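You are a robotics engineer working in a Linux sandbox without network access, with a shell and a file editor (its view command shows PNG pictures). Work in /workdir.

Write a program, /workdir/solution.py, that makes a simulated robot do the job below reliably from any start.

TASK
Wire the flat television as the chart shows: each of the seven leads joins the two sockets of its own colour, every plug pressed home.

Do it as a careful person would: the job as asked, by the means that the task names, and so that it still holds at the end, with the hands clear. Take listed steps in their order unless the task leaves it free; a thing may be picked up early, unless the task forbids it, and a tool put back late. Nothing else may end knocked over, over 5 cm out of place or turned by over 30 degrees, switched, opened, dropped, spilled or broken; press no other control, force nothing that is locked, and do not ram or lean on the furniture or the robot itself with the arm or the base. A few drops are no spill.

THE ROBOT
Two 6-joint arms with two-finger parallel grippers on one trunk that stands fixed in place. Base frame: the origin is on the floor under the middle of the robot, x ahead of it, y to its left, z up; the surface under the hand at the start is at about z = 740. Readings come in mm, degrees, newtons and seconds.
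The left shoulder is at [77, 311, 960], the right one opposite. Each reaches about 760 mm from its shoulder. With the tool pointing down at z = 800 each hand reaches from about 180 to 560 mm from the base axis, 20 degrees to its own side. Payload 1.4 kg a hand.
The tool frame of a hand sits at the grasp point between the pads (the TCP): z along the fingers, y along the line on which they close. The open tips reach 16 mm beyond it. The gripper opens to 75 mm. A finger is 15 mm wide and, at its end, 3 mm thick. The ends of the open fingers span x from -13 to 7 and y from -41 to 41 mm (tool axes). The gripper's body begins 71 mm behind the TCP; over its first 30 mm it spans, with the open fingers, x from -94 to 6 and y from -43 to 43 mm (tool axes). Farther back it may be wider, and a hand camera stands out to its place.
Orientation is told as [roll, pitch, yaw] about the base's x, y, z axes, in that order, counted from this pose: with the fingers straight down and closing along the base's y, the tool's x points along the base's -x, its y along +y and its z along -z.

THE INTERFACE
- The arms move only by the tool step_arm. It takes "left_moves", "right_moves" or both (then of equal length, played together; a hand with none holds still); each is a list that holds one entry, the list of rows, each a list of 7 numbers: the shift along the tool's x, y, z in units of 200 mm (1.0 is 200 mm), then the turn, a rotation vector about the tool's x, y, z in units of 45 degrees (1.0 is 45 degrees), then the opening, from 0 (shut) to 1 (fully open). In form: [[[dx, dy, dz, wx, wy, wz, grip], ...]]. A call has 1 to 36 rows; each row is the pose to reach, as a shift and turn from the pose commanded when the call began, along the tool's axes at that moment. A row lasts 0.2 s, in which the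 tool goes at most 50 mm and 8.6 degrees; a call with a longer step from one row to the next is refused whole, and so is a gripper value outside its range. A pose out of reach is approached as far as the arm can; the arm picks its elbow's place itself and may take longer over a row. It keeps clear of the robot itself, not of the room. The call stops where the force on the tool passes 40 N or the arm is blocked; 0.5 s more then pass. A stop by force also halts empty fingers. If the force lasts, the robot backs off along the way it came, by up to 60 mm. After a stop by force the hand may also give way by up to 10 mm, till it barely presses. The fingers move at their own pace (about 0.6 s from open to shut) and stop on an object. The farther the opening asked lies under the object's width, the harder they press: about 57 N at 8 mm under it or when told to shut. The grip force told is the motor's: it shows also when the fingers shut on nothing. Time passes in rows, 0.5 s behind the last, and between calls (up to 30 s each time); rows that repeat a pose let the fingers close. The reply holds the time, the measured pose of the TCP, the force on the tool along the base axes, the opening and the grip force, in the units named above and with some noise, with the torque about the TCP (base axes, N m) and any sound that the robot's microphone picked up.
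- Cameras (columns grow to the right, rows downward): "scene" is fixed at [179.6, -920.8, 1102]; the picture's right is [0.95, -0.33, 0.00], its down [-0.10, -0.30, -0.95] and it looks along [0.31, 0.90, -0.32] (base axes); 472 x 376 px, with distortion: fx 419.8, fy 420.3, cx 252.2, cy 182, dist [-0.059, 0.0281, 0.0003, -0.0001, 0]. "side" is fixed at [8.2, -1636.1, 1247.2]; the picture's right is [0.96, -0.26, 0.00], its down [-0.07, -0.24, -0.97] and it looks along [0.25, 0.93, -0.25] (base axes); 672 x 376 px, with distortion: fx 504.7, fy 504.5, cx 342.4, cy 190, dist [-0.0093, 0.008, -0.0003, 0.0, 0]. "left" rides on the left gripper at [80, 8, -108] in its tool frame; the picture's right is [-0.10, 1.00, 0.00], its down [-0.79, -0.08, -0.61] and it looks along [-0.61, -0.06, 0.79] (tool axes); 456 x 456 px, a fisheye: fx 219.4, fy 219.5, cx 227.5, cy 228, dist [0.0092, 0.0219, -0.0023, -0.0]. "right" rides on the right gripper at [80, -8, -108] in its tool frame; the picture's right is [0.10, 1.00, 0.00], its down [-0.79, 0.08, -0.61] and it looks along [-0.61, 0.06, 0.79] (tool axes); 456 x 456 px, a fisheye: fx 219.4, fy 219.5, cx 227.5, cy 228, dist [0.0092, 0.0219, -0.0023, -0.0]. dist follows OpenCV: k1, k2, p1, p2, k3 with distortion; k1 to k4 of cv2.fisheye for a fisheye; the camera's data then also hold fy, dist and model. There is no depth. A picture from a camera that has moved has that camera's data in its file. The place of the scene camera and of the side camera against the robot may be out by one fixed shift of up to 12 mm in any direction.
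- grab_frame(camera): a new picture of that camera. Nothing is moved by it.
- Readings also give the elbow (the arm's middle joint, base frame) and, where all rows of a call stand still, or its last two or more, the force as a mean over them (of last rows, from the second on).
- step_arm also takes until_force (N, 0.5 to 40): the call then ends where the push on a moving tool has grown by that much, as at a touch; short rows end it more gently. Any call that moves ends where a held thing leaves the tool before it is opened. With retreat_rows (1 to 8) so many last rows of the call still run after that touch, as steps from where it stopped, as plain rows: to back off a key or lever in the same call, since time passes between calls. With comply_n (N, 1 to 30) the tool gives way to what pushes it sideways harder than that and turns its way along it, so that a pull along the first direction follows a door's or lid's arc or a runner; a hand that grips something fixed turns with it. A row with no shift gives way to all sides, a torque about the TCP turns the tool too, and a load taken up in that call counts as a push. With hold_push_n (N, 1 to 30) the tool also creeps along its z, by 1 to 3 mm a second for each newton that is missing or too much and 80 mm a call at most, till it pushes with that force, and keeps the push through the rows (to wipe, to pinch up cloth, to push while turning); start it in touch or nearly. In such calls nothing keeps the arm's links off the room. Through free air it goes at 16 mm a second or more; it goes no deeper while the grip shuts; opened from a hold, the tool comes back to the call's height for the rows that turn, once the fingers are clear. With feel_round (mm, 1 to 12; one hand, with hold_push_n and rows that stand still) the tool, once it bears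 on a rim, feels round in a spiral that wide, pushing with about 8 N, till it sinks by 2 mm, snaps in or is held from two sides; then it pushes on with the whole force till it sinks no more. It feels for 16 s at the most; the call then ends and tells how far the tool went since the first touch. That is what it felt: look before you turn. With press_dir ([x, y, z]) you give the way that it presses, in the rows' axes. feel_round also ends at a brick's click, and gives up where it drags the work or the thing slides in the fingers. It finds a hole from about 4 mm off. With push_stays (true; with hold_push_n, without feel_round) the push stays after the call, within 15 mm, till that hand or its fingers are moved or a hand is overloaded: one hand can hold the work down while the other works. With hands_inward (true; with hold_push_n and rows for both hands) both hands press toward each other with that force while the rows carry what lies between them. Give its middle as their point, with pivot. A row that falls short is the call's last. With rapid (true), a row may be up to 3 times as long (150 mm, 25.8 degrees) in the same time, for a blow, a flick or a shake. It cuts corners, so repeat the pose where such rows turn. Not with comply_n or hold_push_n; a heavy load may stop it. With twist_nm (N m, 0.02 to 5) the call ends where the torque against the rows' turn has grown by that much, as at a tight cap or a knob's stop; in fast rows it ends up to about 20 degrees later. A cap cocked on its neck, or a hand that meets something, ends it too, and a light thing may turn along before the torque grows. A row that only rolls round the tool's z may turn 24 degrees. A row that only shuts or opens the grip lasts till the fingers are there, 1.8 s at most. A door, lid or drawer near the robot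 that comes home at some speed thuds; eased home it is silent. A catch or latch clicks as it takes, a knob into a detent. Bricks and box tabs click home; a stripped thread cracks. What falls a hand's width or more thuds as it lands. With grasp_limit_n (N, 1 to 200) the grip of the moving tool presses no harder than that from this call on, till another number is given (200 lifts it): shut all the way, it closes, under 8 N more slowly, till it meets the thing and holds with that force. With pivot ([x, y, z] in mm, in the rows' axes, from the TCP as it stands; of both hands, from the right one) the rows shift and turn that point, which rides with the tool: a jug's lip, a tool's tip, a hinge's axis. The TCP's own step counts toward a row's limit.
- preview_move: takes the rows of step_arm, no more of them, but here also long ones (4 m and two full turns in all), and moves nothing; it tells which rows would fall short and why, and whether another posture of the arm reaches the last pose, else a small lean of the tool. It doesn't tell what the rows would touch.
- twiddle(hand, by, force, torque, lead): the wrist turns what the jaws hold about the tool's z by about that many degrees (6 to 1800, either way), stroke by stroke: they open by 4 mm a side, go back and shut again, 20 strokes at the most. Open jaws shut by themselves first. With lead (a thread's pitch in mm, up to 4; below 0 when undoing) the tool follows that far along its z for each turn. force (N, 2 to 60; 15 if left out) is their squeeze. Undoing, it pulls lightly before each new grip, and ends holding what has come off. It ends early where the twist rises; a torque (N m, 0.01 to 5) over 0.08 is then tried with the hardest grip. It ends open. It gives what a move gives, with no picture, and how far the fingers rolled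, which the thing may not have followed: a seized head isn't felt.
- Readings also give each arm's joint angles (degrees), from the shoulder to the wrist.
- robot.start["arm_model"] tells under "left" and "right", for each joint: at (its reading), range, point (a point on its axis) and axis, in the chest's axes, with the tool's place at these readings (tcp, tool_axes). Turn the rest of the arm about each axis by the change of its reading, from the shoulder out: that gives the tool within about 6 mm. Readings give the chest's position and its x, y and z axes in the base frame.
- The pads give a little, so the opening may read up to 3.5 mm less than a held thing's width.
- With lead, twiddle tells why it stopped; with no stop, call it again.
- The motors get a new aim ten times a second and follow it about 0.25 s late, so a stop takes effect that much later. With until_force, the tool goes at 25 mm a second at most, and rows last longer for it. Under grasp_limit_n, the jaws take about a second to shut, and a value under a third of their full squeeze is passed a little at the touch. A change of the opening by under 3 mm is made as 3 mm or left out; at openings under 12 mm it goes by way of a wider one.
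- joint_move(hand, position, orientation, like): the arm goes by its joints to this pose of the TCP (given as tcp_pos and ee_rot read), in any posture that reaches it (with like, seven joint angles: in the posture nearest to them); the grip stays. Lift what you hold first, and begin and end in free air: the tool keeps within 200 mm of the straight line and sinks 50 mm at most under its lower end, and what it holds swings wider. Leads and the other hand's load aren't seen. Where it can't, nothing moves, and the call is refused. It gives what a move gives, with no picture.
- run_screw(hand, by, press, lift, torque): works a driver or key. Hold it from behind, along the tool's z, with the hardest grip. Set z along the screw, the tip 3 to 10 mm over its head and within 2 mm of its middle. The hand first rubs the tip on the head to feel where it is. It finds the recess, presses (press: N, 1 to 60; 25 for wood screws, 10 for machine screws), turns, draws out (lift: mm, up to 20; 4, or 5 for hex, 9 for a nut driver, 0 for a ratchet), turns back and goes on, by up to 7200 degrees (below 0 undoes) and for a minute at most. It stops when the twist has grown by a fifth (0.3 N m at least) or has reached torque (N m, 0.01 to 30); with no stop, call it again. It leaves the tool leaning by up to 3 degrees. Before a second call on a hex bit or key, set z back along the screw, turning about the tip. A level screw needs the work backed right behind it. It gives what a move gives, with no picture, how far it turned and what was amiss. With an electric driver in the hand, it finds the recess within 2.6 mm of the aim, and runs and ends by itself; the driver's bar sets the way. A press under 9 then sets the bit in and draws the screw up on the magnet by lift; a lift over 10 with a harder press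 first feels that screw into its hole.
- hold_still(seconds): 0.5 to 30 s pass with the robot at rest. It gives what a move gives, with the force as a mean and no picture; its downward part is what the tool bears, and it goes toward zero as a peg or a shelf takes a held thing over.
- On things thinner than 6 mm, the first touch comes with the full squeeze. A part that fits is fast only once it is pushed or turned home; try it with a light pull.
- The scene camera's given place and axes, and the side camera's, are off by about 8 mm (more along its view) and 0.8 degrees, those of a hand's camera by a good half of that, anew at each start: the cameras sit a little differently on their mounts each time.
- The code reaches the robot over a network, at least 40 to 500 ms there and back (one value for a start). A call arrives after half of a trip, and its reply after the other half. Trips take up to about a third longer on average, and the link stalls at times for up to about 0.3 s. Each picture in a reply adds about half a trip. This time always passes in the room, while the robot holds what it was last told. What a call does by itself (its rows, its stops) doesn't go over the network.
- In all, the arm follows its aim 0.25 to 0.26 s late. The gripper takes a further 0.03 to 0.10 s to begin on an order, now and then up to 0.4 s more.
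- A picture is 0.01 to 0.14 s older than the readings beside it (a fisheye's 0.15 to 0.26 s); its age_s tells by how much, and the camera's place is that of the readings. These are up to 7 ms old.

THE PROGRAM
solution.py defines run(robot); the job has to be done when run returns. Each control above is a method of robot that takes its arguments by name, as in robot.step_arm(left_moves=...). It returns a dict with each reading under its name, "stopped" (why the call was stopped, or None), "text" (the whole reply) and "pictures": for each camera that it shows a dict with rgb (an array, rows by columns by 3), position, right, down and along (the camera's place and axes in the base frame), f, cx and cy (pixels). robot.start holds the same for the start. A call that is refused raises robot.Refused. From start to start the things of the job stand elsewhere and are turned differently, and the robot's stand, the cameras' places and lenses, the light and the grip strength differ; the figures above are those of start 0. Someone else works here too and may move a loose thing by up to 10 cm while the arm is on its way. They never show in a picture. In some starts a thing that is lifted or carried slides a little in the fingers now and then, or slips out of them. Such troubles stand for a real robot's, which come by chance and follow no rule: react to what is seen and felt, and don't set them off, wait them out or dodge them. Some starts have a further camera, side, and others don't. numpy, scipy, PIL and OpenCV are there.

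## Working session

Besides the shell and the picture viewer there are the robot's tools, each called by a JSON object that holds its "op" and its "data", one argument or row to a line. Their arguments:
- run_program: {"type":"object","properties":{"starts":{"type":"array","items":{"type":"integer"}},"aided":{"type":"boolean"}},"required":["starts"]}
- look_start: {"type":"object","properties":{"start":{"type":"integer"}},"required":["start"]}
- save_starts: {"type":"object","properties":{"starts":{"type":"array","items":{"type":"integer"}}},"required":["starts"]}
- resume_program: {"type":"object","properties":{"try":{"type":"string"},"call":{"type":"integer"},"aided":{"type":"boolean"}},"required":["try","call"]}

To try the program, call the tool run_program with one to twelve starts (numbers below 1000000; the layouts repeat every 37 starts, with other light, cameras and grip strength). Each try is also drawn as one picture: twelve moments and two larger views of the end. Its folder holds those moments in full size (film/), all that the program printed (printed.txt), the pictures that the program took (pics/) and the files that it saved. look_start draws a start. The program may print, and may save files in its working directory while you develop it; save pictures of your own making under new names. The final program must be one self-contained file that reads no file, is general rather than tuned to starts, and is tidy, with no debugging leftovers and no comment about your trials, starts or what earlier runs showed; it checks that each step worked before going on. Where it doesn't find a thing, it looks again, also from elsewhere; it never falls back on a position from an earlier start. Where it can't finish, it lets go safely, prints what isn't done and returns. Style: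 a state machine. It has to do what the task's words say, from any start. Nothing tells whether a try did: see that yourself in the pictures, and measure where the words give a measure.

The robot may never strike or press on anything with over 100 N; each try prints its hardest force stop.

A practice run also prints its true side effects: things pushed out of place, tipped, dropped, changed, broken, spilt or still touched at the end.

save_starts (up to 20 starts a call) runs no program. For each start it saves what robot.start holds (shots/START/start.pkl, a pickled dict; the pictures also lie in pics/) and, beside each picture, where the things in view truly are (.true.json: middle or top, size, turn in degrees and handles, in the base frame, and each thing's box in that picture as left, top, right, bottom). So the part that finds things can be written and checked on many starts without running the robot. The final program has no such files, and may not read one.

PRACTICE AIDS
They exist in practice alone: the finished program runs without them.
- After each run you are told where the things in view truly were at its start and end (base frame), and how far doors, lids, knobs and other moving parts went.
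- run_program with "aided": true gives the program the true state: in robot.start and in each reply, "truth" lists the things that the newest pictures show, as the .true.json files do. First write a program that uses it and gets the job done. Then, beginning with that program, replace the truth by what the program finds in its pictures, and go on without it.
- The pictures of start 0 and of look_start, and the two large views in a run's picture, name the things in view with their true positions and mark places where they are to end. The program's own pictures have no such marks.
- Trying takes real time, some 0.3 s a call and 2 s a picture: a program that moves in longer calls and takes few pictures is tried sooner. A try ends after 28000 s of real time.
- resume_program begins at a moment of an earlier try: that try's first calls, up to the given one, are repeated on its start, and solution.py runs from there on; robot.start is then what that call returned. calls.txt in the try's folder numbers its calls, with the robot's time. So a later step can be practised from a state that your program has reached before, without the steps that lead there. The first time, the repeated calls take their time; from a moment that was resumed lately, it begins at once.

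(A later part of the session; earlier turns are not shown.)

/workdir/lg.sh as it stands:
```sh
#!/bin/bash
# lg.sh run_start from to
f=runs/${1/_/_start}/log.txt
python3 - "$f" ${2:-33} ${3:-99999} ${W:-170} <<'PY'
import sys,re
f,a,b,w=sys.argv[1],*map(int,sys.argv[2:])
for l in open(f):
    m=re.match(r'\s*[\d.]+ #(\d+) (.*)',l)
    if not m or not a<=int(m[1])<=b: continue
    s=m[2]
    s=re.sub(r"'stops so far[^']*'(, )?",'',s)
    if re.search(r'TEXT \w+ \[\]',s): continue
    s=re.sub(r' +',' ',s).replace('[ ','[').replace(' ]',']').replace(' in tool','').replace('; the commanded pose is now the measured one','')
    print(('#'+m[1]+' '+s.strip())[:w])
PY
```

{"op": "run_program", "data": {
  "starts": [0,2,4,6,8,10,14,17,1,3,11,12],
  "aided": true
}}

```text
start 0: the program ran to its end; ended at 797 s after 340 calls; force stops 0; side effects: flat orange lead is still touched; picture: runs/028_start0/film.png
truly, at the start (base frame, mm): brown lead middle [603.0, -294.0, 744.0]; brown plug middle [500.0, -335.0, 748.0], turned -69.0 degrees; brown plug middle [706.0, -254.0, 748.0], turned -69.0 degrees; orange lead middle [415.0, 338.0, 744.0]; orange plug middle [306.0, 286.0, 748.0], turned -64.0 degrees; orange plug middle [524.0, 391.0, 748.0], turned -64.0 degrees; red lead middle [591.0, -430.0, 744.0]; red plug middle [470.0, -473.0, 748.0], turned -71.0 degrees; red plug middle [712.0, -388.0, 748.0], turned -71.0 degrees; blue lead middle [479.0, 258.0, 744.0]; blue plug middle [357.0, 267.0, 748.0], turned -94.0 degrees; blue plug middle [600.0, 248.0, 748.0], turned -94.0 degrees; yellow lead middle [538.0, 290.0, 744.0]; yellow plug middle [410.0, 295.0, 748.0], turned -92.0 degrees; yellow plug middle [666.0, 287.0, 748.0],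 turned -92.0 degrees; white lead middle [489.0, -271.0, 744.0]
truly, at the end (base frame, mm): brown lead middle [603.0, -294.0, 744.0]; brown plug middle [500.0, -335.0, 748.0], turned -69.0 degrees; brown plug middle [706.0, -254.0, 748.0], turned -69.0 degrees; orange lead middle [513.0, 46.0, 867.0]; orange plug middle [555.0, 31.0, 789.0], turned 170.0 degrees; orange plug middle [466.0, 59.0, 841.0], turned -175.0 degrees; red lead middle [591.0, -430.0, 744.0]; red plug middle [470.0, -473.0, 748.0], turned -71.0 degrees; red plug middle [712.0, -388.0, 748.0], turned -71.0 degrees; blue lead middle [479.0, 258.0, 744.0]; blue plug middle [357.0, 267.0, 748.0], turned -94.0 degrees; blue plug middle [600.0, 248.0, 748.0], turned -94.0 degrees; yellow lead middle [538.0, 290.0, 744.0]; yellow plug middle [410.0, 295.0, 748.0], turned -92.0 degrees; yellow plug middle [666.0, 287.0, 748.0], turned -92.0 degrees; white lead middle [489.0, -271.0, 744.0]
KeyError('cap')
seated 1 cpu 164

start 2: the program ran to its end; ended at 804 s after 341 calls; force stops 1, the hardest at 40 N; side effects: flat yellow a is still touched; flat yellow b is still touched; flat yellow lead is still touched; picture: runs/028_start2/film.png
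truly, at the start (base frame, mm): brown lead middle [291.0, -249.0, 744.0]; brown plug middle [195.0, -192.0, 748.0], turned -123.0 degrees; brown plug middle [387.0, -302.0, 748.0], turned -120.0 degrees; orange lead middle [419.0, 484.0, 744.0]; orange plug middle [304.0, 448.0, 748.0], turned -72.0 degrees; orange plug middle [534.0, 521.0, 748.0], turned -73.0 degrees; red lead middle [423.0, -359.0, 744.0]; red plug middle [299.0, -326.0, 748.0], turned -105.0 degrees; red plug middle [546.0, -392.0, 748.0], turned -105.0 degrees; blue lead middle [393.0, 283.0, 744.0]; blue plug middle [271.0, 285.0, 748.0], turned -91.0 degrees; blue plug middle [514.0, 280.0, 748.0], turned -91.0 degrees; yellow lead middle [327.0, 366.0, 744.0]; yellow plug middle [200.0, 376.0, 748.0], turned -94.0 degrees; yellow plug middle [455.0, 357.0, 748.0], turned -94.0 degrees; white lead middle [367.0, -230.0, 744.0]
truly, at the end (base frame, mm): brown lead middle [291.0, -249.0, 744.0]; brown plug middle [195.0, -192.0, 748.0], turned -123.0 degrees; brown plug middle [387.0, -302.0, 748.0], turned -120.0 degrees; orange lead middle [419.0, 484.0, 744.0]; orange plug middle [304.0, 448.0, 748.0], turned -72.0 degrees; orange plug middle [534.0, 521.0, 748.0], turned -73.0 degrees; red lead middle [423.0, -359.0, 744.0]; red plug middle [299.0, -326.0, 748.0], turned -105.0 degrees; red plug middle [546.0, -392.0, 748.0], turned -105.0 degrees; blue lead middle [393.0, 283.0, 744.0]; blue plug middle [271.0, 285.0, 748.0], turned -91.0 degrees; blue plug middle [514.0, 280.0, 748.0], turned -91.0 degrees; yellow lead middle [419.0, -192.0, 894.0]; yellow plug middle [420.0, -146.0, 793.0], turned 175.0 degrees; yellow plug middle [451.0, -236.0, 898.0], turned 165.0 degrees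; white lead middle [369.0, 316.0, 754.0]
KeyError('cap')
seated 2 cpu 111

start 4: the program ran to its end; ended at 681 s after 340 calls; force stops 0; side effects: flat orange lead is still touched; picture: runs/028_start4/film.png
truly, at the start (base frame, mm): brown lead middle [494.0, -366.0, 744.0]; brown plug middle [384.0, -377.0, 748.0], turned -84.0 degrees; brown plug middle [604.0, -354.0, 748.0], turned -84.0 degrees; orange lead middle [408.0, 375.0, 744.0]; orange plug middle [297.0, 327.0, 748.0], turned -66.0 degrees; orange plug middle [518.0, 424.0, 748.0], turned -66.0 degrees; red lead middle [600.0, -383.0, 744.0]; red plug middle [472.0, -375.0, 748.0], turned -93.0 degrees; red plug middle [728.0, -390.0, 748.0], turned -93.0 degrees; blue lead middle [506.0, 258.0, 744.0]; blue plug middle [384.0, 263.0, 748.0], turned -93.0 degrees; blue plug middle [627.0, 252.0, 748.0], turned -93.0 degrees; yellow lead middle [508.0, 301.0, 744.0]; yellow plug middle [380.0, 311.0, 748.0], turned -100.0 degrees; yellow plug middle [637.0, 297.0, 748.0], turned -95.0 degrees; white lead middle [417.0, -255.0, 744.0]
truly, at the end (base frame, mm): brown lead middle [494.0, -366.0, 744.0]; brown plug middle [384.0, -377.0, 748.0], turned -84.0 degrees; brown plug middle [604.0, -354.0, 748.0], turned -84.0 degrees; orange lead middle [512.0, 31.0, 876.0]; orange plug middle [547.0, 42.0, 788.0], turned 172.0 degrees; orange plug middle [479.0, 28.0, 842.0], turned -143.0 degrees; red lead middle [600.0, -383.0, 744.0]; red plug middle [472.0, -375.0, 748.0], turned -93.0 degrees; red plug middle [728.0, -390.0, 748.0], turned -93.0 degrees; blue lead middle [506.0, 258.0, 744.0]; blue plug middle [384.0, 263.0, 748.0], turned -93.0 degrees;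 blue plug middle [627.0, 252.0, 748.0], turned -93.0 degrees; yellow lead middle [508.0, 301.0, 744.0]; yellow plug middle [380.0, 311.0, 748.0], turned -100.0 degrees; yellow plug middle [637.0, 297.0, 748.0], turned -95.0 degrees; white lead middle [417.0, -255.0, 744.0]
KeyError('cap')
seated 1 cpu 140

start 6: the program ran to its end; ended at 762 s after 340 calls; force stops 1, the hardest at 40 N; side effects: flat green a is still touched; flat green b is still touched; flat green lead is still touched; picture: runs/028_start6/film.png
truly, at the start (base frame, mm): brown lead middle [479.0, -205.0, 745.0]; brown plug middle [389.0, -269.0, 748.0], turned -52.0 degrees; brown plug middle [572.0, -145.0, 748.0], turned -60.0 degrees; orange lead middle [313.0, 423.0, 745.0]; orange plug middle [201.0, 378.0, 748.0], turned -68.0 degrees; orange plug middle [425.0, 468.0, 748.0], turned -68.0 degrees; red lead middle [418.0, -351.0, 744.0]; red plug middle [300.0, -302.0, 748.0], turned -112.0 degrees; red plug middle [536.0, -399.0, 748.0], turned -112.0 degrees; blue lead middle [352.0, 309.0, 744.0]; blue plug middle [231.0, 300.0, 748.0], turned -86.0 degrees; blue plug middle [474.0, 318.0, 748.0], turned -86.0 degrees; yellow lead middle [424.0, 355.0, 744.0]; yellow plug middle [298.0, 335.0, 748.0], turned -81.0 degrees; yellow plug middle [551.0, 376.0, 748.0], turned -81.0 degrees; white lead middle [345.0, -244.0, 743.0]
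truly, at the end (base frame, mm): brown lead middle [479.0, -205.0, 745.0]; brown plug middle [389.0, -269.0, 748.0], turned -52.0 degrees; brown plug middle [572.0, -145.0, 748.0], turned -60.0 degrees; orange lead middle [371.0, 395.0, 744.0]; orange plug middle [251.0, 388.0, 748.0], turned -83.0 degrees; orange plug middle [492.0, 388.0, 748.0], turned -97.0 degrees; red lead middle [418.0, -351.0, 744.0]; red plug middle [300.0, -302.0, 748.0], turned -112.0 degrees; red plug middle [536.0, -399.0, 748.0], turned -112.0 degrees; blue lead middle [352.0, 309.0, 744.0]; blue plug middle [231.0, 300.0, 748.0], turned -86.0 degrees; blue plug middle [474.0, 318.0, 748.0], turned -86.0 degrees; yellow lead middle [424.0, 355.0, 744.0]; yellow plug middle [298.0, 335.0, 748.0], turned -81.0 degrees; yellow plug middle [551.0, 376.0, 748.0], turned -81.0 degrees; white lead middle [345.0, -244.0, 743.0]
KeyError('cap')
seated 0 cpu 101

start 8: the program ran to its end; ended at 739 s after 340 calls; force stops 0; side effects: flat orange lead is still touched; picture: runs/028_start8/film.png
truly, at the start (base frame, mm): brown lead middle [375.0, -212.0, 744.0]; brown plug middle [281.0, -154.0, 748.0], turned -122.0 degrees; brown plug middle [469.0, -271.0, 748.0], turned -122.0 degrees; orange lead middle [510.0, 512.0, 744.0]; orange plug middle [391.0, 533.0, 748.0], turned -100.0 degrees; orange plug middle [629.0, 491.0, 748.0], turned -100.0 degrees; red lead middle [464.0, -290.0, 744.0]; red plug middle [339.0, -317.0, 748.0], turned -78.0 degrees; red plug middle [589.0, -264.0, 748.0], turned -78.0 degrees; blue lead middle [397.0, 357.0, 744.0]; blue plug middle [275.0, 352.0, 748.0], turned -89.0 degrees; blue plug middle [518.0, 356.0, 748.0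], turned -94.0 degrees; yellow lead middle [463.0, 356.0, 744.0]; yellow plug middle [342.0, 315.0, 748.0], turned -73.0 degrees; yellow plug middle [583.0, 402.0, 748.0], turned -68.0 degrees; white lead middle [533.0, -209.0, 744.0]
truly, at the end (base frame, mm): brown lead middle [375.0, -212.0, 744.0]; brown plug middle [281.0, -154.0, 748.0], turned -122.0 degrees; brown plug middle [469.0, -271.0, 748.0], turned -122.0 degrees; orange lead middle [602.0, 135.0, 849.0]; orange plug middle [621.0, 152.0, 788.0], turned -180.0 degrees; orange plug middle [573.0, 192.0, 834.0], turned 120.0 degrees; red lead middle [464.0, -290.0, 744.0]; red plug middle [339.0, -317.0, 748.0], turned -78.0 degrees; red plug middle [589.0, -264.0, 748.0], turned -78.0 degrees; blue lead middle [600.0, 51.0, 839.0]; blue plug middle [619.0, 89.0, 786.0], turned -1.0 degrees; blue plug middle [561.0, -2.0, 786.0], turned 1.0 degrees; yellow lead middle [463.0, 356.0, 744.0]; yellow plug middle [342.0, 315.0, 748.0], turned -73.0 degrees; yellow plug middle [583.0, 402.0, 748.0], turned -68.0 degrees; white lead middle [533.0, -209.0, 744.0]
KeyError('cap')
seated 3 cpu 139

start 10: the program ran to its end; ended at 691 s after 342 calls; force stops 0; side effects: flat orange a is still touched; flat orange lead is still touched; picture: runs/028_start10/film.png
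truly, at the start (base frame, mm): brown lead middle [403.0, -258.0, 744.0]; brown plug middle [296.0, -233.0, 748.0], turned -98.0 degrees; brown plug middle [509.0, -287.0, 748.0], turned -103.0 degrees; orange lead middle [599.0, 423.0, 744.0]; orange plug middle [480.0, 440.0, 748.0], turned -98.0 degrees; orange plug middle [719.0, 406.0, 748.0], turned -98.0 degrees; red lead middle [503.0, -306.0, 744.0]; red plug middle [377.0, -330.0, 748.0], turned -79.0 degrees; red plug middle [629.0, -283.0, 748.0], turned -79.0 degrees; blue lead middle [536.0, 284.0, 744.0]; blue plug middle [414.0, 292.0, 748.0], turned -94.0 degrees; blue plug middle [657.0, 276.0, 748.0], turned -94.0 degrees; yellow lead middle [408.0, 319.0, 744.0]; yellow plug middle [281.0, 304.0, 748.0], turned -83.0 degrees; yellow plug middle [535.0, 335.0, 748.0], turned -83.0 degrees; white lead middle [424.0, -255.0, 745.0]
truly, at the end (base frame, mm): brown lead middle [403.0, -258.0, 744.0]; brown plug middle [296.0, -233.0, 748.0], turned -98.0 degrees; brown plug middle [509.0, -287.0, 748.0], turned -103.0 degrees; orange lead middle [545.0, 33.0, 821.0]; orange plug middle [565.0, 84.0, 786.0], turned 174.0 degrees; orange plug middle [531.0, 51.0, 777.0], turned -178.0 degrees; red lead middle [503.0, -306.0, 744.0]; red plug middle [377.0, -330.0, 748.0], turned -79.0 degrees; red plug middle [629.0, -283.0, 748.0], turned -79.0 degrees; blue lead middle [502.0, -17.0, 809.0]; blue plug middle [558.0, 19.0, 786.0], turned -7.0 degrees; blue plug middle [492.0, -66.0, 785.0], turned 176.0 degrees; yellow lead middle [408.0, 319.0, 744.0]; yellow plug middle [281.0, 304.0, 748.0], turned -83.0 degrees; yellow plug middle [535.0, 335.0, 748.0], turned -83.0 degrees; white lead middle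 [424.0, -255.0, 745.0]
KeyError('cap')
seated 3 cpu 137

start 14: the program ran to its end; ended at 713 s after 340 calls; force stops 1, the hardest at 40 N; side effects: flat red b is still touched; picture: runs/028_start14/film.png
truly, at the start (base frame, mm): brown lead middle [376.0, -233.0, 744.0]; brown plug middle [266.0, -243.0, 748.0], turned -84.0 degrees; brown plug middle [486.0, -221.0, 748.0], turned -84.0 degrees; orange lead middle [525.0, 432.0, 745.0]; orange plug middle [405.0, 438.0, 748.0], turned -95.0 degrees; orange plug middle [645.0, 438.0, 748.0], turned -82.0 degrees; red lead middle [531.0, -348.0, 744.0]; red plug middle [405.0, -327.0, 748.0], turned -100.0 degrees; red plug middle [657.0, -370.0, 748.0], turned -100.0 degrees; blue lead middle [407.0, 345.0, 744.0]; blue plug middle [285.0, 349.0, 748.0], turned -92.0 degrees; blue plug middle [528.0, 340.0, 748.0], turned -92.0 degrees; yellow lead middle [498.0, 416.0, 744.0]; yellow plug middle [396.0, 358.0, 748.0], turned -84.0 degrees; yellow plug middle [541.0, 525.0, 748.0], turned -6.0 degrees; white lead middle [543.0, -142.0, 744.0]
truly, at the end (base frame, mm): brown lead middle [376.0, -233.0, 744.0]; brown plug middle [266.0, -243.0, 748.0], turned -84.0 degrees; brown plug middle [486.0, -221.0, 748.0], turned -84.0 degrees; orange lead middle [534.0, 482.0, 744.0]; orange plug middle [426.0, 451.0, 748.0], turned -56.0 degrees; orange plug middle [645.0, 450.0, 748.0], turned -123.0 degrees; red lead middle [418.0, -1.0, 1029.0]; red plug middle [421.0, 3.0, 906.0], turned 14.0 degrees; red plug middle [443.0, 44.0, 1096.0], turned -27.0 degrees; blue lead middle [407.0, 345.0, 744.0]; blue plug middle [285.0, 349.0, 748.0], turned -92.0 degrees; blue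 plug middle [528.0, 340.0, 748.0], turned -92.0 degrees; yellow lead middle [330.0, -62.0, 826.0]; yellow plug middle [403.0, -75.0, 786.0], turned -179.0 degrees; yellow plug middle [286.0, -101.0, 786.0], turned -177.0 degrees; white lead middle [302.0, 71.0, 847.0]
KeyError('cap')
seated 6 cpu 111

start 17: the program ran to its end; ended at 765 s after 340 calls; force stops 1, the hardest at 40 N; side effects: none; picture: runs/028_start17/film.png
truly, at the start (base frame, mm): brown lead middle [413.0, -343.0, 744.0]; brown plug middle [306.0, -314.0, 748.0], turned -106.0 degrees; brown plug middle [520.0, -370.0, 748.0], turned -102.0 degrees; orange lead middle [425.0, 330.0, 744.0]; orange plug middle [305.0, 344.0, 748.0], turned -97.0 degrees; orange plug middle [544.0, 315.0, 748.0], turned -97.0 degrees; red lead middle [519.0, -385.0, 744.0]; red plug middle [396.0, -350.0, 748.0], turned -109.0 degrees; red plug middle [644.0, -411.0, 748.0], turned -101.0 degrees; blue lead middle [525.0, 237.0, 744.0]; blue plug middle [404.0, 246.0, 748.0], turned -98.0 degrees; blue plug middle [647.0, 239.0, 748.0], turned -88.0 degrees; yellow lead middle [543.0, 250.0, 745.0]; yellow plug middle [424.0, 295.0, 748.0], turned -107.0 degrees; yellow plug middle [658.0, 193.0, 748.0], turned -120.0 degrees; white lead middle [512.0, -309.0, 744.0]
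truly, at the end (base frame, mm): brown lead middle [410.0, -338.0, 744.0]; brown plug middle [303.0, -313.0, 748.0], turned -106.0 degrees; brown plug middle [519.0, -344.0, 748.0], turned -85.0 degrees; orange lead middle [446.0, -333.0, 753.0]; orange plug middle [548.0, -344.0, 747.0], turned -148.0 degrees; orange plug middle [363.0, -261.0, 747.0], turned 125.0 degrees; red lead middle [519.0, -385.0, 744.0]; red plug middle [396.0, -350.0, 748.0], turned -109.0 degrees; red plug middle [644.0, -411.0, 748.0], turned -101.0 degrees; blue lead middle [511.0, -28.0, 818.0]; blue plug middle [563.0, 0.0, 786.0], turned 177.0 degrees; blue plug middle [500.0, -88.0, 786.0], turned 178.0 degrees; yellow lead middle [558.0, 279.0, 744.0]; yellow plug middle [431.0, 294.0, 748.0], turned -99.0 degrees; yellow plug middle [685.0, 282.0, 748.0], turned -83.0 degrees; white lead middle [496.0, -299.0, 744.0]
KeyError('cap')
seated 4 cpu 107

start 1: the program ran to its end; ended at 805 s after 340 calls; force stops 1, the hardest at 40 N; side effects: flat yellow lead is still touched; picture: runs/028_start1/film.png
truly, at the start (base frame, mm): brown lead middle [459.0, -244.0, 744.0]; brown plug middle [353.0, -213.0, 748.0], turned -106.0 degrees; brown plug middle [565.0, -275.0, 748.0], turned -106.0 degrees; orange lead middle [474.0, 483.0, 744.0]; orange plug middle [354.0, 487.0, 748.0], turned -96.0 degrees; orange plug middle [595.0, 489.0, 748.0], turned -86.0 degrees; red lead middle [442.0, -355.0, 744.0]; red plug middle [315.0, -370.0, 748.0], turned -83.0 degrees; red plug middle [570.0, -340.0, 748.0], turned -83.0 degrees; blue lead middle [421.0, 333.0, 744.0]; blue plug middle [308.0, 380.0, 748.0], turned -113.0 degrees; blue plug middle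 [533.0, 285.0, 748.0], turned -113.0 degrees; yellow lead middle [322.0, 399.0, 744.0]; yellow plug middle [194.0, 406.0, 748.0], turned -93.0 degrees; yellow plug middle [450.0, 393.0, 748.0], turned -93.0 degrees; white lead middle [407.0, -151.0, 744.0]
truly, at the end (base frame, mm): brown lead middle [459.0, -244.0, 744.0]; brown plug middle [353.0, -213.0, 748.0], turned -106.0 degrees; brown plug middle [565.0, -275.0, 748.0], turned -106.0 degrees; orange lead middle [474.0, 489.0, 744.0]; orange plug middle [353.0, 487.0, 748.0], turned -89.0 degrees; orange plug middle [595.0, 489.0, 748.0], turned -92.0 degrees; red lead middle [441.0, -346.0, 744.0]; red plug middle [316.0, -370.0, 748.0], turned -81.0 degrees; red plug middle [569.0, -338.0, 748.0], turned -95.0 degrees; blue lead middle [418.0, 342.0, 744.0]; blue plug middle [306.0, 386.0, 748.0], turned -104.0 degrees; blue plug middle [527.0, 288.0, 748.0], turned -114.0 degrees; yellow lead middle [356.0, 46.0, 975.0]; yellow plug middle [387.0, 91.0, 962.0], turned -167.0 degrees; yellow plug middle [343.0, 24.0, 870.0], turned 99.0 degrees; white lead middle [474.0, 391.0, 747.0]
KeyError('cap')
seated 2 cpu 138

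start 3: the program ran to its end; ended at 750 s after 340 calls; force stops 0; side effects: flat red b is still touched; picture: runs/028_start3/film.png
truly, at the start (base frame, mm): brown lead middle [314.0, -205.0, 744.0]; brown plug middle [206.0, -185.0, 748.0], turned -100.0 degrees; brown plug middle [423.0, -224.0, 748.0], turned -100.0 degrees; orange lead middle [319.0, 539.0, 744.0]; orange plug middle [198.0, 542.0, 748.0], turned -92.0 degrees; orange plug middle [440.0, 535.0, 748.0], turned -92.0 degrees; red lead middle [508.0, -277.0, 744.0]; red plug middle [380.0, -278.0, 748.0], turned -90.0 degrees; red plug middle [636.0, -276.0, 748.0], turned -90.0 degrees; blue lead middle [301.0, 358.0, 744.0]; blue plug middle [180.0, 354.0, 748.0], turned -88.0 degrees; blue plug middle [423.0, 362.0, 748.0], turned -88.0 degrees; yellow lead middle [338.0, 382.0, 744.0]; yellow plug middle [210.0, 389.0, 748.0], turned -93.0 degrees; yellow plug middle [466.0, 374.0, 748.0], turned -93.0 degrees; white lead middle [393.0, -183.0, 744.0]
truly, at the end (base frame, mm): brown lead middle [314.0, -205.0, 744.0]; brown plug middle [206.0, -185.0, 748.0], turned -100.0 degrees; brown plug middle [423.0, -224.0, 748.0], turned -100.0 degrees; orange lead middle [319.0, 539.0, 744.0]; orange plug middle [440.0, 535.0, 748.0], turned -92.0 degrees; red lead middle [408.0, 48.0, 1023.0]; red plug middle [410.0, 58.0, 902.0], turned 35.0 degrees; red plug middle [416.0, 91.0, 1088.0], turned 9.0 degrees; blue lead middle [301.0, 358.0, 744.0]; blue plug middle [180.0, 354.0, 748.0], turned -88.0 degrees; blue plug middle [423.0, 362.0, 748.0], turned -88.0 degrees; yellow lead middle [316.0, -36.0, 828.0]; yellow plug middle [386.0, -53.0, 786.0], turned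 175.0 degrees; yellow plug middle [266.0, -68.0, 786.0], turned 175.0 degrees; white lead middle [299.0, 105.0, 847.0]; white plug middle [334.0, 58.0, 786.0], turned -4.0 degrees
KeyError('cap')
seated 6 cpu 111

start 11: the program ran to its end; ended at 879 s after 340 calls; force stops 1, the hardest at 40 N; side effects: flat orange a is still touched; flat orange lead is still touched; flat orange a does not stay where it was left; picture: runs/028_start11/film.png
truly, at the start (base frame, mm): brown lead middle [567.0, -304.0, 744.0]; brown plug middle [461.0, -334.0, 748.0], turned -74.0 degrees; brown plug middle [674.0, -274.0, 748.0], turned -74.0 degrees; orange lead middle [568.0, 309.0, 744.0]; orange plug middle [448.0, 325.0, 748.0], turned -98.0 degrees; orange plug middle [688.0, 292.0, 748.0], turned -98.0 degrees; red lead middle [546.0, -378.0, 744.0]; red plug middle [429.0, -430.0, 748.0], turned -66.0 degrees; red plug middle [663.0, -326.0, 748.0], turned -66.0 degrees; blue lead middle [515.0, 269.0, 744.0]; blue plug middle [393.0, 267.0, 748.0], turned -90.0 degrees; blue plug middle [636.0, 271.0, 748.0], turned -90.0 degrees; yellow lead middle [417.0, 281.0, 745.0]; yellow plug middle [293.0, 312.0, 748.0], turned -99.0 degrees; yellow plug middle [536.0, 234.0, 748.0], turned -116.0 degrees; white lead middle [500.0, -275.0, 744.0]
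truly, at the end (base frame, mm): brown lead middle [567.0, -304.0, 744.0]; brown plug middle [461.0, -334.0, 748.0], turned -74.0 degrees; brown plug middle [674.0, -274.0, 748.0], turned -74.0 degrees; orange lead middle [624.0, -30.0, 855.0]; orange plug middle [597.0, 26.0, 803.0], turned 166.0 degrees; orange plug middle [625.0, -58.0, 811.0], turned -169.0 degrees; red lead middle [546.0, -378.0, 744.0]; red plug middle [429.0, -430.0, 748.0], turned -66.0 degrees; red plug middle [663.0, -326.0, 748.0], turned -66.0 degrees; blue lead middle [519.0, -56.0, 807.0]; blue plug middle [504.0, -110.0, 786.0], turned -10.0 degrees; blue plug middle [580.0, -34.0, 786.0], turned 168.0 degrees; yellow lead middle [471.0, 123.0, 775.0]; yellow plug middle [435.0, 240.0, 749.0], turned 111.0 degrees; yellow plug middle [505.0, 1.0, 770.0], turned -73.0 degrees; white lead middle [500.0, -275.0, 744.0]
KeyError('cap')
seated 2 cpu 120

start 12: the program ran to its end; ended at 716 s after 342 calls; force stops 1, the hardest at 40 N; side effects: flat red lead is still touched; picture: runs/028_start12/film.png
truly, at the start (base frame, mm): brown lead middle [540.0, -261.0, 744.0]; brown plug middle [429.0, -265.0, 748.0], turned -88.0 degrees; brown plug middle [650.0, -257.0, 748.0], turned -88.0 degrees; orange lead middle [401.0, 413.0, 744.0]; orange plug middle [281.0, 400.0, 748.0], turned -84.0 degrees; orange plug middle [521.0, 427.0, 748.0], turned -84.0 degrees; red lead middle [468.0, -364.0, 744.0]; red plug middle [340.0, -361.0, 748.0], turned -91.0 degrees; red plug middle [596.0, -367.0, 748.0], turned -91.0 degrees; blue lead middle [550.0, 366.0, 744.0]; blue plug middle [435.0, 329.0, 748.0], turned -82.0 degrees; blue plug middle [653.0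, 427.0, 748.0], turned -53.0 degrees; yellow lead middle [531.0, 364.0, 745.0]; yellow plug middle [409.0, 400.0, 748.0], turned -105.0 degrees; yellow plug middle [653.0, 322.0, 748.0], turned -110.0 degrees; white lead middle [460.0, -194.0, 744.0]
truly, at the end (base frame, mm): brown lead middle [540.0, -261.0, 744.0]; brown plug middle [429.0, -265.0, 748.0], turned -88.0 degrees; brown plug middle [650.0, -257.0, 748.0], turned -88.0 degrees; orange lead middle [401.0, 414.0, 744.0]; orange plug middle [281.0, 400.0, 748.0], turned -84.0 degrees; orange plug middle [521.0, 430.0, 748.0], turned -81.0 degrees; red lead middle [318.0, -4.0, 990.0]; red plug middle [352.0, -59.0, 991.0], turned 29.0 degrees; red plug middle [305.0, 16.0, 880.0], turned 31.0 degrees; blue lead middle [550.0, 366.0, 744.0]; blue plug middle [435.0, 329.0, 748.0], turned -82.0 degrees; blue plug middle [653.0, 427.0, 748.0], turned -53.0 degrees; yellow lead middle [446.0, -147.0, 819.0]; yellow plug middle [387.0, -134.0, 786.0], turned -176.0 degrees; yellow plug middle [502.0, -100.0, 786.0], turned -173.0 degrees; white lead middle [398.0, 62.0, 802.0]
KeyError('cap')
seated 4 cpu 118
```

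```bash
cd /workdir && python sm.py 028
```

```text
0: [None] SV#0 [orange] F#32 HO#43 TH#58 S#98+P TS#121!meet STR#157 TS#179!meet TS#207!meet STR#239 TS#257!meet TS#289!meet STR#325
1: [None] SV#0 [green] F#32 TH#43 TH#58 S#74+P S#88+P [white] F#103!far F#115!far F#127!far F#141 TH#163 TH#181!OOR TH#196!noplug STR#202 TH#225!noplug TH#229!gives LAY#249 F#253 TH#264 TH#292!noplug TH#299!noplug STR#303!noplug TH#307!noplug LAY#316 [yellow] F#320 TH#331
2: [None] SV#0 [green] F#32 TH#42 TH#57 S#75+P S#90+P [white] F#104 TH#115!noplug TH#119!noplug STR#123 TH#145 TH#173 S#189+P S#202-!shift S#225!shift LAY#229 U#231(pop) TH#246!noplug TH#250!noplug STR#254!noplug LAY#260 [yellow] F#264 TH#275 TH#298 S#318-
3: [None] SV#0 [green] F#32 TH#43 TH#58 S#76+P S#91+P [white] F#106 TH#125 TH#140 S#158+P(pop) S#175+P [None] I#188 [yellow] F#191 TH#202 TH#215 S#231+P S#244+P [red] F#259 TH#270 TH#283 S#308!tv S#321!tv TH#330
4: [None] SV#0 [orange] F#32 HO#43 TH#60 S#78+P TS#121!meet STR#153 TS#180!meet TS#236!meet STR#264 TS#282!meet TS#322
6: [None] SV#0 [green] F#32 TH#43 TH#56 S#72--+P S#105------!noin S#166------!noin LAY#210 U#212(pop) TH#227!gives TH#245!gives STR#270!meet TH#302 S#326
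8: [None] SV#0 [blue] F#32 TH#43 TH#56 S#75+P S#90+P [orange] F#109 HO#120 TH#135 S#159+P TS#182!meet STR#210 TS#230!meet TS#258!meet STR#286 TS#306!meet TS#327!noplug STR#334
10: [None] SV#0 [blue] F#32 TH#43 TH#58 S#83+P S#100+P [orange] F#117 HO#128 TH#143 S#167+P TS#192!meet STR#220 TS#238!meet TS#266!meet TS#293!meet LAY#320 U#322
11: [None] SV#0 [blue] F#32 TH#42 TH#57 S#97+P S#115--+P [orange] F#153 HO#164 TH#198!gives TH#221!gives STR#264 TH#280!gives TH#305 S#334
12: [None] SV#0 [green] F#32 TH#43 TH#58!close TH#79 S#94!BLOCK S#99!BLOCK TH#104!OOR TH#105!noplug LAY#112 F#116!OOR F#123!pinch [white] F#155 TH#166!noplug TH#170 TH#183!noplug TH#190 S#205+P S#220+P [yellow] F#235 TH#246 TH#259 S#277!tv S#288+P S#305+P!OOR [red] F#322 TH#333
14: [None] SV#0 [green] F#32 TH#43 TH#60 S#78+P S#93+P [white] F#108 TH#131 TH#148 S#171!shift S#180+P(pop) S#195+P [None] I#212 [yellow] F#218 TH#229 TH#248 S#266+P S#284+P [red] F#301 TH#312 TH#327
17: [None] SV#0 [blue] F#32!pinch F#44 TH#55 TH#70 S#94--+P S#134+P [green] F#151 TH#162 TH#184 S#200+P S#218+P [orange] F#234 HO#245!close HO#262 TH#277!noplug TH#288!gives STR#308!noplug TH#312!gives LAY#332 F#336
{'F': 38, 'F!OOR': 1, 'F!far': 3, 'F!pinch': 2, 'HO': 7, 'HO!close': 1, 'I': 2, 'LAY': 8, 'S': 49, 'S!BLOCK': 2, 'S!OOR': 1, 'S!noin': 2, 'S!shift': 3, 'S!tv': 3, 'STR': 16, 'STR!meet': 1, 'STR!noplug': 3, 'SV': 12, 'TH': 77, 'TH!OOR': 2, 'TH!close': 1, 'TH!gives': 8, 'TH!noplug': 13, 'TS': 19, 'TS!meet': 17, 'TS!noplug': 1, 'U': 3, 'enterFalse': 20, 'enterTrue': 36, 'pressTrue': 36}
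```

```bash
cd /workdir && W=150 ./lg.sh 028_0 119 206 | grep -v "opt \|fused\|TEXT" | head -90
```

```text
#119 grip left 26 gap 26.0 z [538.1 40.8 793.9]
#121 rise lag [25.8 19.4]
#121 TAKE_STUB orange left ('left', ('orange', 0), -90, False) {'right': (57, 90)}
#121 offer 0.72 [489. 26. 899.] [89. 82. 5.]
#124 plug r 0.91 [53.2 -8.4 18.1] 67 74 d [-7.2 5.2 -3.3 -18.7 -7.2 -14.5] err [-8.7 7. 1.9]
#124 gripcost 1.66 jostle 1.32 [-88. 39. 2.]
#124 offer 1.25 [481. 23. 892.] [79. 79. -0.]
#127 plug r 0.88 [53.1 -5.4 19.5] 66 67 d [-5.1 6.3 -1.3 -19.7 -5.8 -22.7] err [-9.8 7.1 0.1]
#127 gripcost 2.29 jostle 1.96 [-76. 41. 7.]
#127 offer 1.30 [502. -13. 905.] [51. 83. 2.]
#130 plug r 0.83 [53.3 -1.6 20.7] 68 48 d [-1.2 7.9 -0.8 -19.4 -3.9 -42.2] err [-5.4 6.9 1.]
#130 gripcost 3.17 jostle 2.70 [-96. 39. 3.]
#130 offer 1.15 [506. -3. 908.] [90. 81. 17.]
#133 plug r 0.90 [52.8 -8.4 19.6] 67 63 d [-5.2 6.5 -0.9 -19. -5.9 -24.] err [-6.7 5.1 1.6]
#133 gripcost 1.62 jostle 1.31 [-92. 39. -12.]
#133 offer 1.27 [505. -10. 902.] [89. 83. 3.]
#136 plug r 0.95 [53.5 -5. 19.1] 68 63 d [-3.9 6.5 -0.7 -18.5 -4.9 -25.9] err [-7.3 4.9 1.]
#136 gripcost 1.37 jostle 0.97 [-84. 39. -2.]
#138 plug l 0.55 [-21.7 24.7 65.8] 53 -67 d [2.7 -2.9 -1.8 -5.2 0.9 -10.7] err [-9.8 0.2 2.1]
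#138 plug l 0.56 [-22.5 24.9 67.1] 52 -66 d [1.7 -4. -1.4 -4.5 0.5 -9.7] err [-8.4 -0.4 1.5]
#140 plug l 0.80 [-16.1 3.7 71.3] 51 72 d [-0.6 -3.5 4.4 3.5 -2.9 6.2] err [-6.2 -0.7 -2.7]
#140 gripcost 2.74 jostle 2.31 [-72. 38. 4.]
#140 offer 1.38 [489. -2. 895.] [95. 82. 25.]
#143 plug r 0.90 [52. -12.3 19.6] 66 65 d [-7.9 6.8 -1.2 -19.4 -8.4 -20.5] err [-7. 4.9 0.6]
#143 gripcost 2.38 jostle 2.02 [-94. 38. -16.]
#143 offer 1.27 [493. 1. 899.] [81. 82. 5.]
#146 plug r 0.90 [53. -7.1 20.5] 66 63 d [-5.9 7.8 -1. -20. -6.9 -25.5] err [-8.6 8.2 1.8]
#146 gripcost 1.63 jostle 1.28 [-88. 37. 1.]
#146 offer 1.26 [478. 18. 889.] [93. 79. 20.]
#149 plug r 0.91 [52. -10.9 20.9] 66 63 d [-7.4 7.7 -1.4 -18.9 -8. -23.7] err [-7.8 7.3 0.3]
#149 gripcost 1.75 jostle 1.26 [-93. 40. -12.]
#149 offer 1.26 [493. 9. 903.] [97. 81. 17.]
#152 plug r 0.88 [52. -10.6 20.9] 66 63 d [-7.6 7.7 -1.2 -19. -8. -24.1] err [-9.3 6.3 0.9]
#152 gripcost 1.59 jostle 1.21 [-82. 39. -8.]
#154 plug l 0.70 [-12. 20.5 76.9] 57 -63 d [1.6 -4.6 -0. -6.9 3.7 -11.6] err [-8.2 1.8 0.]
#156 plug l 0.81 [-17.7 0.6 69.7] 50 79 d [0.4 -5.1 1. 6.6 -4.1 10.2] err [-5.4 -2.2 -2.8]
#156 gripcost 4.44 jostle 4.08 [-80. 38. -7.]
#156 SETBACK the hands cannot meet at the plug
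#156 RECOVER orange left {'right': (54, 90)}
#157 STRAIGHTEN orange left ('left', ('orange', 0), -90, False) {'right': (54, 90)}
#157 offer 0.56 [527. 7. 883.] [77. 77. 73.]
#160 plug r 0.88 [46. -21.7 25.6] 59 45 d [-11.4 12.3 -2.5 -21.1 -14.3 -30.1] err [-4.6 5.6 -0.5]
#160 gripcost 0.05 jostle 0.00 [-96. 49. -35.]
#162 plug l 0.54 [-19.4 21.5 59.3] 77 -26 d [7.3 -1.7 -1. -3. 1.8 4.7] err [-10.5 3.7 3.3]
#162 plug l 0.62 [7.1 28.7 88.5] 86 87 d [-14. -6.2 32.7 -3.8 19.9 -63.3] err [-10.9 16.5 -34.]
#164 plug l -0.13 [-26.1 -15.9 146.7] 86 -59 d [79.6 -18.7 -12.3 -24.3 35.1 61.3] err [-15.9 -66.4 -39.2]
#164 plug l 0.61 [-14.2 -5.9 75.5] 74 -81 d [18. 17.8 -26. 23.4 6.2 -115.5] err [-6. -3.4 -3.9]
#166 plug l 0.70 [-16.6 -7.2 46.] 92 -82 d [-4.2 4.4 -2.9 15.5 -2.4 7.8] err [-8.1 -8.8 0.6]
#168 plug l 0.74 [-1.8 -2.8 28.6] 92 87 d [-0.9 0.7 -0.9 14.6 -1.4 -3.7] err [-8.5 -9.6 1.8]
#170 plug l 0.78 [-2.9 -1.3 11.6] 92 87 d [0.4 -2.8 0.4 13.2 1.3 0.6] err [-8.4 -5.8 2.8]
#172 plug l 0.79 [-0.4 -1.4 15.9] 92 87 d [0.3 0.9 0.4 13.1 1. -0.6] err [-8.4 -6.6 2.2]
#174 plug l 0.75 [1.6 -0.2 13.9] 92 86 d [0.1 0.2 0.6 12.5 1.8 -0.5] err [-8.6 -6.6 1.6]
#175 grip left 0 gap 12.2 z [489.3 40.3 869.3]
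#176 plug l 0.75 [2.5 -0. 12.] 81 90 d [-0. -2. 0.5 2.4 -0.3 -0.4] err [-8.6 -5.1 1.4]
#176 stretch left [482. 44. 881.] [-100. 72. -65.] [-16. 2. -8.]
#178 grip left 44.0 gap 43.9 z [478.5 42.7 890.3]
#179 TAKE_STUB orange left ('left', ('orange', 0), 0, False) {'right': (53, 90)}
#179 offer 0.73 [489. 14. 904.] [95. 83. 9.]
#182 plug r 0.88 [54.3 -3.4 17.7] 71 57 d [-1.5 5.1 1.2 -15.7 -5.9 -31.3] err [-10. 6.1 1.4]
#182 gripcost 46.10 jostle 31.09 [34. 51. 15.]
#182 offer 1.18 [533. -14. 919.] [92. 66. -2.]
#185 plug r 0.89 [52.5 -1.3 22.8] 64 60 d [-1.3 7. -1.6 -16.9 -5.6 -29.8] err [-8.1 5.6 0.4]
#185 gripcost 32.49 jostle 20.35 [35. 53. -1.]
#185 offer 1.22 [531. -36. 907.] [87. 71. -0.]
#188 plug r 0.88 [53.1 -0.2 21.7] 66 52 d [-0.1 7. -0.4 -17.3 -5.5 -37.9] err [-7.3 5. 1.]
#188 gripcost 40.93 jostle 26.16 [29. 53. 5.]
#188 offer 1.17 [486. 10. 902.] [85. 79. 2.]
#191 plug r 0.88 [53.9 -1.6 19.4] 68 55 d [-0.9 6. -0.3 -17. -5.7 -34.1] err [-10.3 6.7 0.9]
#191 gripcost 41.37 jostle 29.06 [27. 54. 11.]
#191 offer 1.18 [547. -22. 901.] [87. 74. -1.]
#194 plug r 0.90 [53.4 -0.4 21.1] 66 53 d [-0.3 6.9 -1. -17.9 -6.1 -36.5] err [-6.7 5.4 0.3]
#194 gripcost 43.40 jostle 26.17 [28. 55. 7.]
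#194 offer 1.18 [480. 19. 897.] [75. 79. -3.]
#197 plug r 0.65 [52.3 -0.4 26.] 67 -44 d [-0.7 12.7 -1.7 -18.5 6.6 45.5] err [-8.6 13.5 -0.6]
#197 gripcost 2.84 jostle 2.44 [-43. 48. 13.]
#197 offer 1.01 [475. 1. 893.] [75. 78. -14.]
#200 plug r 0.84 [53.8 2.4 20.1] 67 58 d [0.3 6.5 -0.6 -18.1 -4.6 -33.5] err [-6.9 6.3 0.5]
#200 gripcost 35.45 jostle 26.43 [18. 62. 5.]
#200 offer 1.19 [491. 2. 902.] [82. 84. 7.]
#203 plug r 0.94 [54.2 -4.2 18.2] 70 61 d [-2.6 5.6 -0.5 -16.6 -6.8 -27.6] err [-7. 4.6 0.6]
#203 gripcost 33.23 jostle 25.72 [25. 56. 14.]
#203 offer 1.23 [485. -10. 886.] [68. 76. -2.]
#206 plug r 0.90 [53.7 -0.7 20.6] 68 51 d [-0.7 6.7 -1. -16.6 -5.6 -38.2] err [-8. 8.2 -0.]
#206 gripcost 30.39 jostle 19.34 [20. 56. 7.]
#206 SETBACK the hands cannot meet at the plug
#206 RECOVER orange left {'right': (55, 90)}
```

```bash
cd /workdir && R=110 S=330 RAW=1 N=4 python dev/lv.py 028_0:57,124,138,140,154,162,176,182 && W=150 ./lg.sh 028_0 43 62 | grep -v "opt \|fused\|TEXT" | head -40
```

```text
#43 plug l 0.85 [52.1 2.2 30.8] 60 85 d [1.9 5.9 0.3 -6.9 5. -5.7] err [-8.1 6.4 -4.4]
#43 HAND_OVER orange right ('left', ('orange', 1), 0, False) {'left': (56, 90)}
#43 offer 0.01 [344. 20. 1062.] [-66. 44. -87.]
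#46 plug r 0.87 [56. -2.8 92.7] 92 -46 d [-8.4 11.9 4.4 3. 0.5 45.3] err [-5.8 8.8 -2.7]
#46 gripcost 0.00 jostle 0.00 [61. 87. 1.]
#48 plug r 0.95 [62.9 74.4 68.6] 94 -20 d [0.5 -4.2 -2.3 -1.3 -4.4 1.1] err [-9.6 6.6 -0.1]
#50 plug r 0.86 [48.7 -0.5 51.9] 88 -49 d [-0.5 2.2 -0.6 -0.1 -0.6 -0.7] err [-7.5 7.1 1.4]
#52 plug r 0.91 [61. 0.2 33.7] 90 -50 d [-0.6 0.1 1.3 -0.2 0.1 0.6] err [-7.2 7.6 0.1]
#54 plug r 0.90 [55.9 1. 18.6] 90 -50 d [-0.3 -1. -0.2 -0.2 0.3 -0.3] err [-7. 7. 0.3]
#56 plug r 0.93 [57.2 0.3 8.2] 90 -50 d [-0.3 -0.9 -0.2 0.2 -0.2 -0.2] err [-7.7 6.3 0.6]
#57 grip right 0 gap 1.6 z [388.9 25.7 944.9]
#58 plug r 0.93 [56.5 -1.3 8.2] 89 -42 d [-1. -3.1 0.5 0.3 0.9 47.9] err [-6.9 6.4 -0.3]
#58 TAKE_HANGING orange left ('left', ('orange', 1), 0, False) {'left': (56, 90), 'right': (57, 90)}
#58 offer 0.17 [325. -35. 1049.] [96. 37. -24.]
#58 stretch left [303. 7. 957.] [-74. 69. -8.] [-9. 13. -42.]
#60 grip left 44.0 gap 43.7 z [313.4 2.7 971.1]
```

View /workdir/v/a.png

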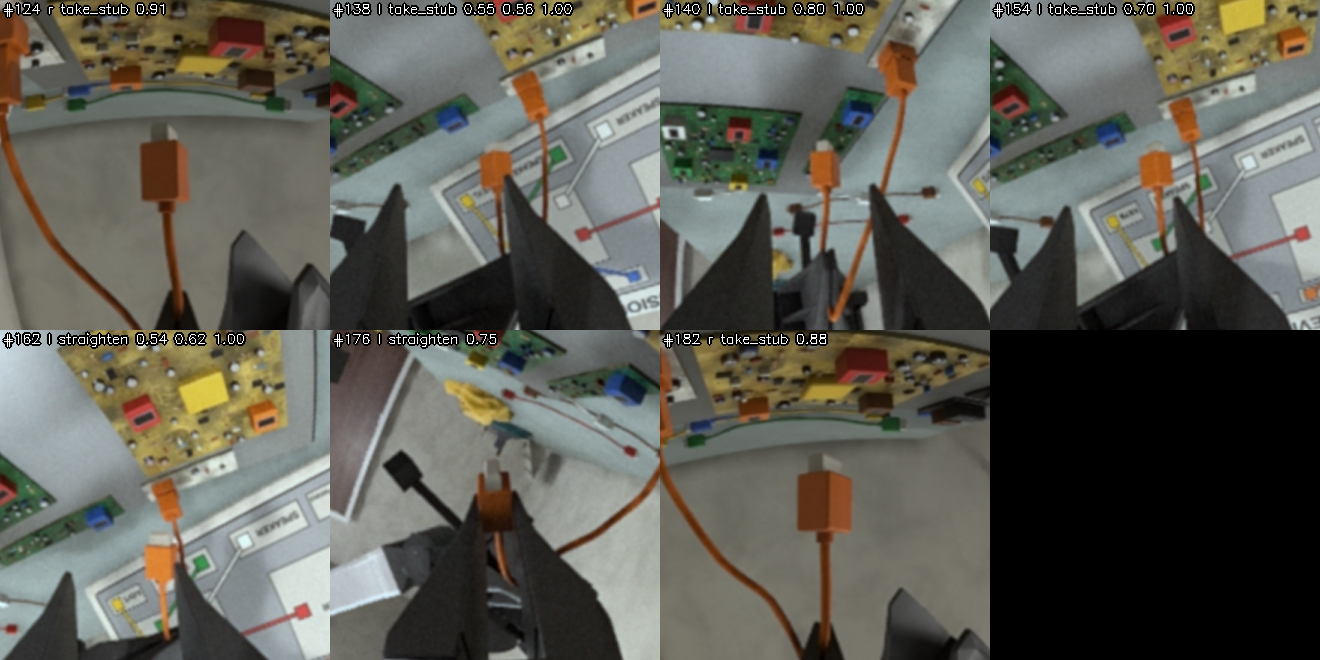

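```bash
cd /workdir && for x in "028_2 114 124" "028_1 180 232" "028_12 165 190"; do W=130 ./lg.sh $x | grep -v "opt \|fused\|gripcost" | grep -i "plug\|TEXT\|offer" | head -26; echo; done
```

```text
#115 plug r 0.66 [43.5 0.5 71.3] 38 76 d [0.7 23.1 4.6 -7. 5.2 -14.] err
#115 offer 0.23 [322. -11. 1040.] [98. 34. -20.]
#118 plug l 0.37 [11.1 7.1 75.5] 54 -66 d [1.6 13.8 2.8 -3.1 1.6 -4.8] err
#118 plug l 0.21 [-44.4 -8. 54.3] 37 68 d [6.4 -10.4 -53.4 13.8 -2.8 -50.8] err
#118 SETBACK the plug is not where it should be
#119 offer 0.24 [326. -14. 1045.] [97. 35. -20.]
#122 plug l 0.32 [-25.9 -25.9 72.8] 65 -65 d [14.7 -12.7 -20.5 -9.9 10.2 -6.3] err
#122 plug l 0.26 [-24.1 -25.2 69.8] 67 -64 d [15.8 -9.3 -21.1 -11.8 11. -5.4] err
#122 SETBACK the plug is not where it should be
#123 offer 0.22 [391. 2. 1059.] [57. 53. 99.]

#181 plug r 0.41 [2.7 0.1 16.] 54 -87 d [0.1 1.8 1.7 0.1 -0.8 2.6] err
#181 offer 0.42 [382. -37. 1095.] [48. 30. -62.]
#187 plug l 0.63 [-25.6 6.7 73.6] 49 75 d [2.1 -14.4 -28.1 5.1 -7.1 14.2] err
#189 plug l 0.69 [1. -43.1 74.8] 54 38 d [2. 0.2 1.4 -0.1 -3.3 -2.9] err
#191 plug l 0.63 [-13.5 -1.1 54.6] 59 89 d [-3.7 -2.9 -1.4 -11.1 -2.9 2.8] err
#193 plug l 0.44 [0.3 2.8 38.] 55 -57 d [-3.7 -1.1 0.7 -4.7 -3.2 32.9] err
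#193 plug l 0.35 [0.2 2.8 37.9] 50 -57 d [-3.7 -1. 0.6 -0.6 -4.2 32.8] err
#194 TEXT step_arm ['left hand out of reach, approached as far as the arm can: row 5 (row 5: the arm would meet the other arm; sho
#196 offer 0.53 [437. -23. 1088.] [48. 31. -69.]
#199 plug l 0.62 [-12.3 -1.6 83.1] 54 47 d [8. -10.8 -24.4 5.5 -5.7 15.9] err
#201 plug l 0.27 [7. 3.9 69.2] 59 -53 d [-1.8 -6.6 0.1 -5. 4.3 37.5] err
#201 plug l 0.25 [7.1 3.8 69.] 58 -52 d [-1.8 -6.4 0.1 -4.2 3.7 38.3] err
#201 SETBACK the plug is not where it should be
#202 offer 0.59 [461. -48. 1120.] [38. 35. -108.]
#205 plug l 0.51 [-16.3 -2.3 105.7] 77 14 d [30.1 -8.6 -24.9 6.1 0. 11.8] err
#205 plug l 0.49 [-11.9 -1.6 95.3] 81 9 d [19. -8.9 -22.7 6.9 -3.2 7.1] err
#207 plug l 0.14 [19.2 19. 35.7] 79 -52 d [-12.9 26.7 2.7 2.1 8.7 34.5] err
#207 plug l 0.51 [14.4 40.8 63.3] 83 87 d [-36.3 0. 4.4 -4.6 -9. -5.9] err
#207 offer 0.47 [467. -77. 1174.] [28. 40. -110.]
#210 plug l 0.72 [15.5 2.4 83.9] 82 63 d [-1.7 0.5 9.8 -3.1 -1.4 2.] err
#212 plug l 0.66 [21.1 -45.1 66.9] 76 52 d [4.1 3.9 -0.6 5.7 -0.9 5.6] err
#214 plug l 0.61 [5.2 2.1 64.5] 78 -88 d [-4.8 -8.1 -3.3 -8.5 -1.3 -7.6] err
#214 plug l 0.61 [5.3 2.1 64.4] 78 -88 d [-4.8 -8. -3.3 -8.9 -1.3 -7.7] err
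#216 plug l 0.75 [5.4 1.2 35.8] 79 -89 d [-1.2 5.8 0.4 -1.3 -0. 0.4] err
#218 plug l 0.78 [4. 0.1 26.6] 80 -89 d [0.2 0.3 -0.6 -1.7 -0.2 0.3] err
#220 plug l 0.73 [3.5 0.1 15.4] 81 -90 d [0.4 -0.7 -1.1 -2.5 0.1 0.2] err

#166 plug r 0.72 [50.7 3.8 26.8] 63 69 d [3.7 3.8 -2.5 -7.7 7.8 -21.4] err
#166 offer 0.21 [330. -59. 1045.] [91. 46. -36.]
#169 plug l 0.17 [-34. 24.5 63.8] 51 31 d [-18.9 -17.7 -36.7 -7.2 7. -28.5] err
#169 plug l 0.36 [-11.5 40.5 30.9] 49 -24 d [-52.7 8.5 -40.6 6.7 16.6 94.8] err
#169 SETBACK the plug is not where it should be
#170 offer 0.19 [345. -56. 1059.] [92. 40. -25.]
#173 plug l 0.49 [-17.4 5.7 98.4] 48 -47 d [-9.8 -12.1 4. 3.3 0.4 43.2] err
#173 plug l 0.50 [-17.5 5.7 98.6] 48 -47 d [-9.9 -12.3 4.1 3.2 0.4 43.1] err
#175 plug l 0.62 [-11.8 -5. 62.5] 48 -71 d [8.3 -3.8 -2.3 2.1 -0. 17.5] err
#175 plug l 0.62 [-11.8 -5. 62.3] 48 -71 d [8.3 -3.6 -2.4 2.3 -0. 17.4] err
#177 plug l 0.61 [2.9 -1.8 40.7] 51 85 d [1.5 0.9 1.8 1.1 0.8 -4.8] err
#177 plug l 0.61 [2.9 -1.8 40.8] 51 85 d [1.5 0.8 1.9 1. 0.8 -4.7] err
#179 plug l 0.72 [-2.4 3.2 24.8] 50 -89 d [-1.4 -0.2 -1.1 1.3 -0.1 1.1] err
#181 plug l 0.71 [2. -0.9 12.7] 52 -87 d [0.2 1. -0.6 0. 0. 2.2] err
#183 plug l 0.80 [1.5 -0.1 14.] 52 -89 d [-0.1 1.3 0.4 0.3 -0.2 0.5] err
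#183 offer 0.37 [344. 74. 1083.] [-44. 27. 69.]
#189 plug r 0.22 [-30.2 -39.1 85.7] 53 -66 d [21.7 -37.5 -22. -8.7 -11.4 -7.7] err
#189 plug r 0.29 [-30.6 -39.3 87.] 53 -65 d [21.2 -38.6 -21.5 -8.1 -11.6 -7.] err
#189 SETBACK the plug is not where it should be
#190 offer 0.38 [324. 66. 1087.] [-40. 28. 71.]
```

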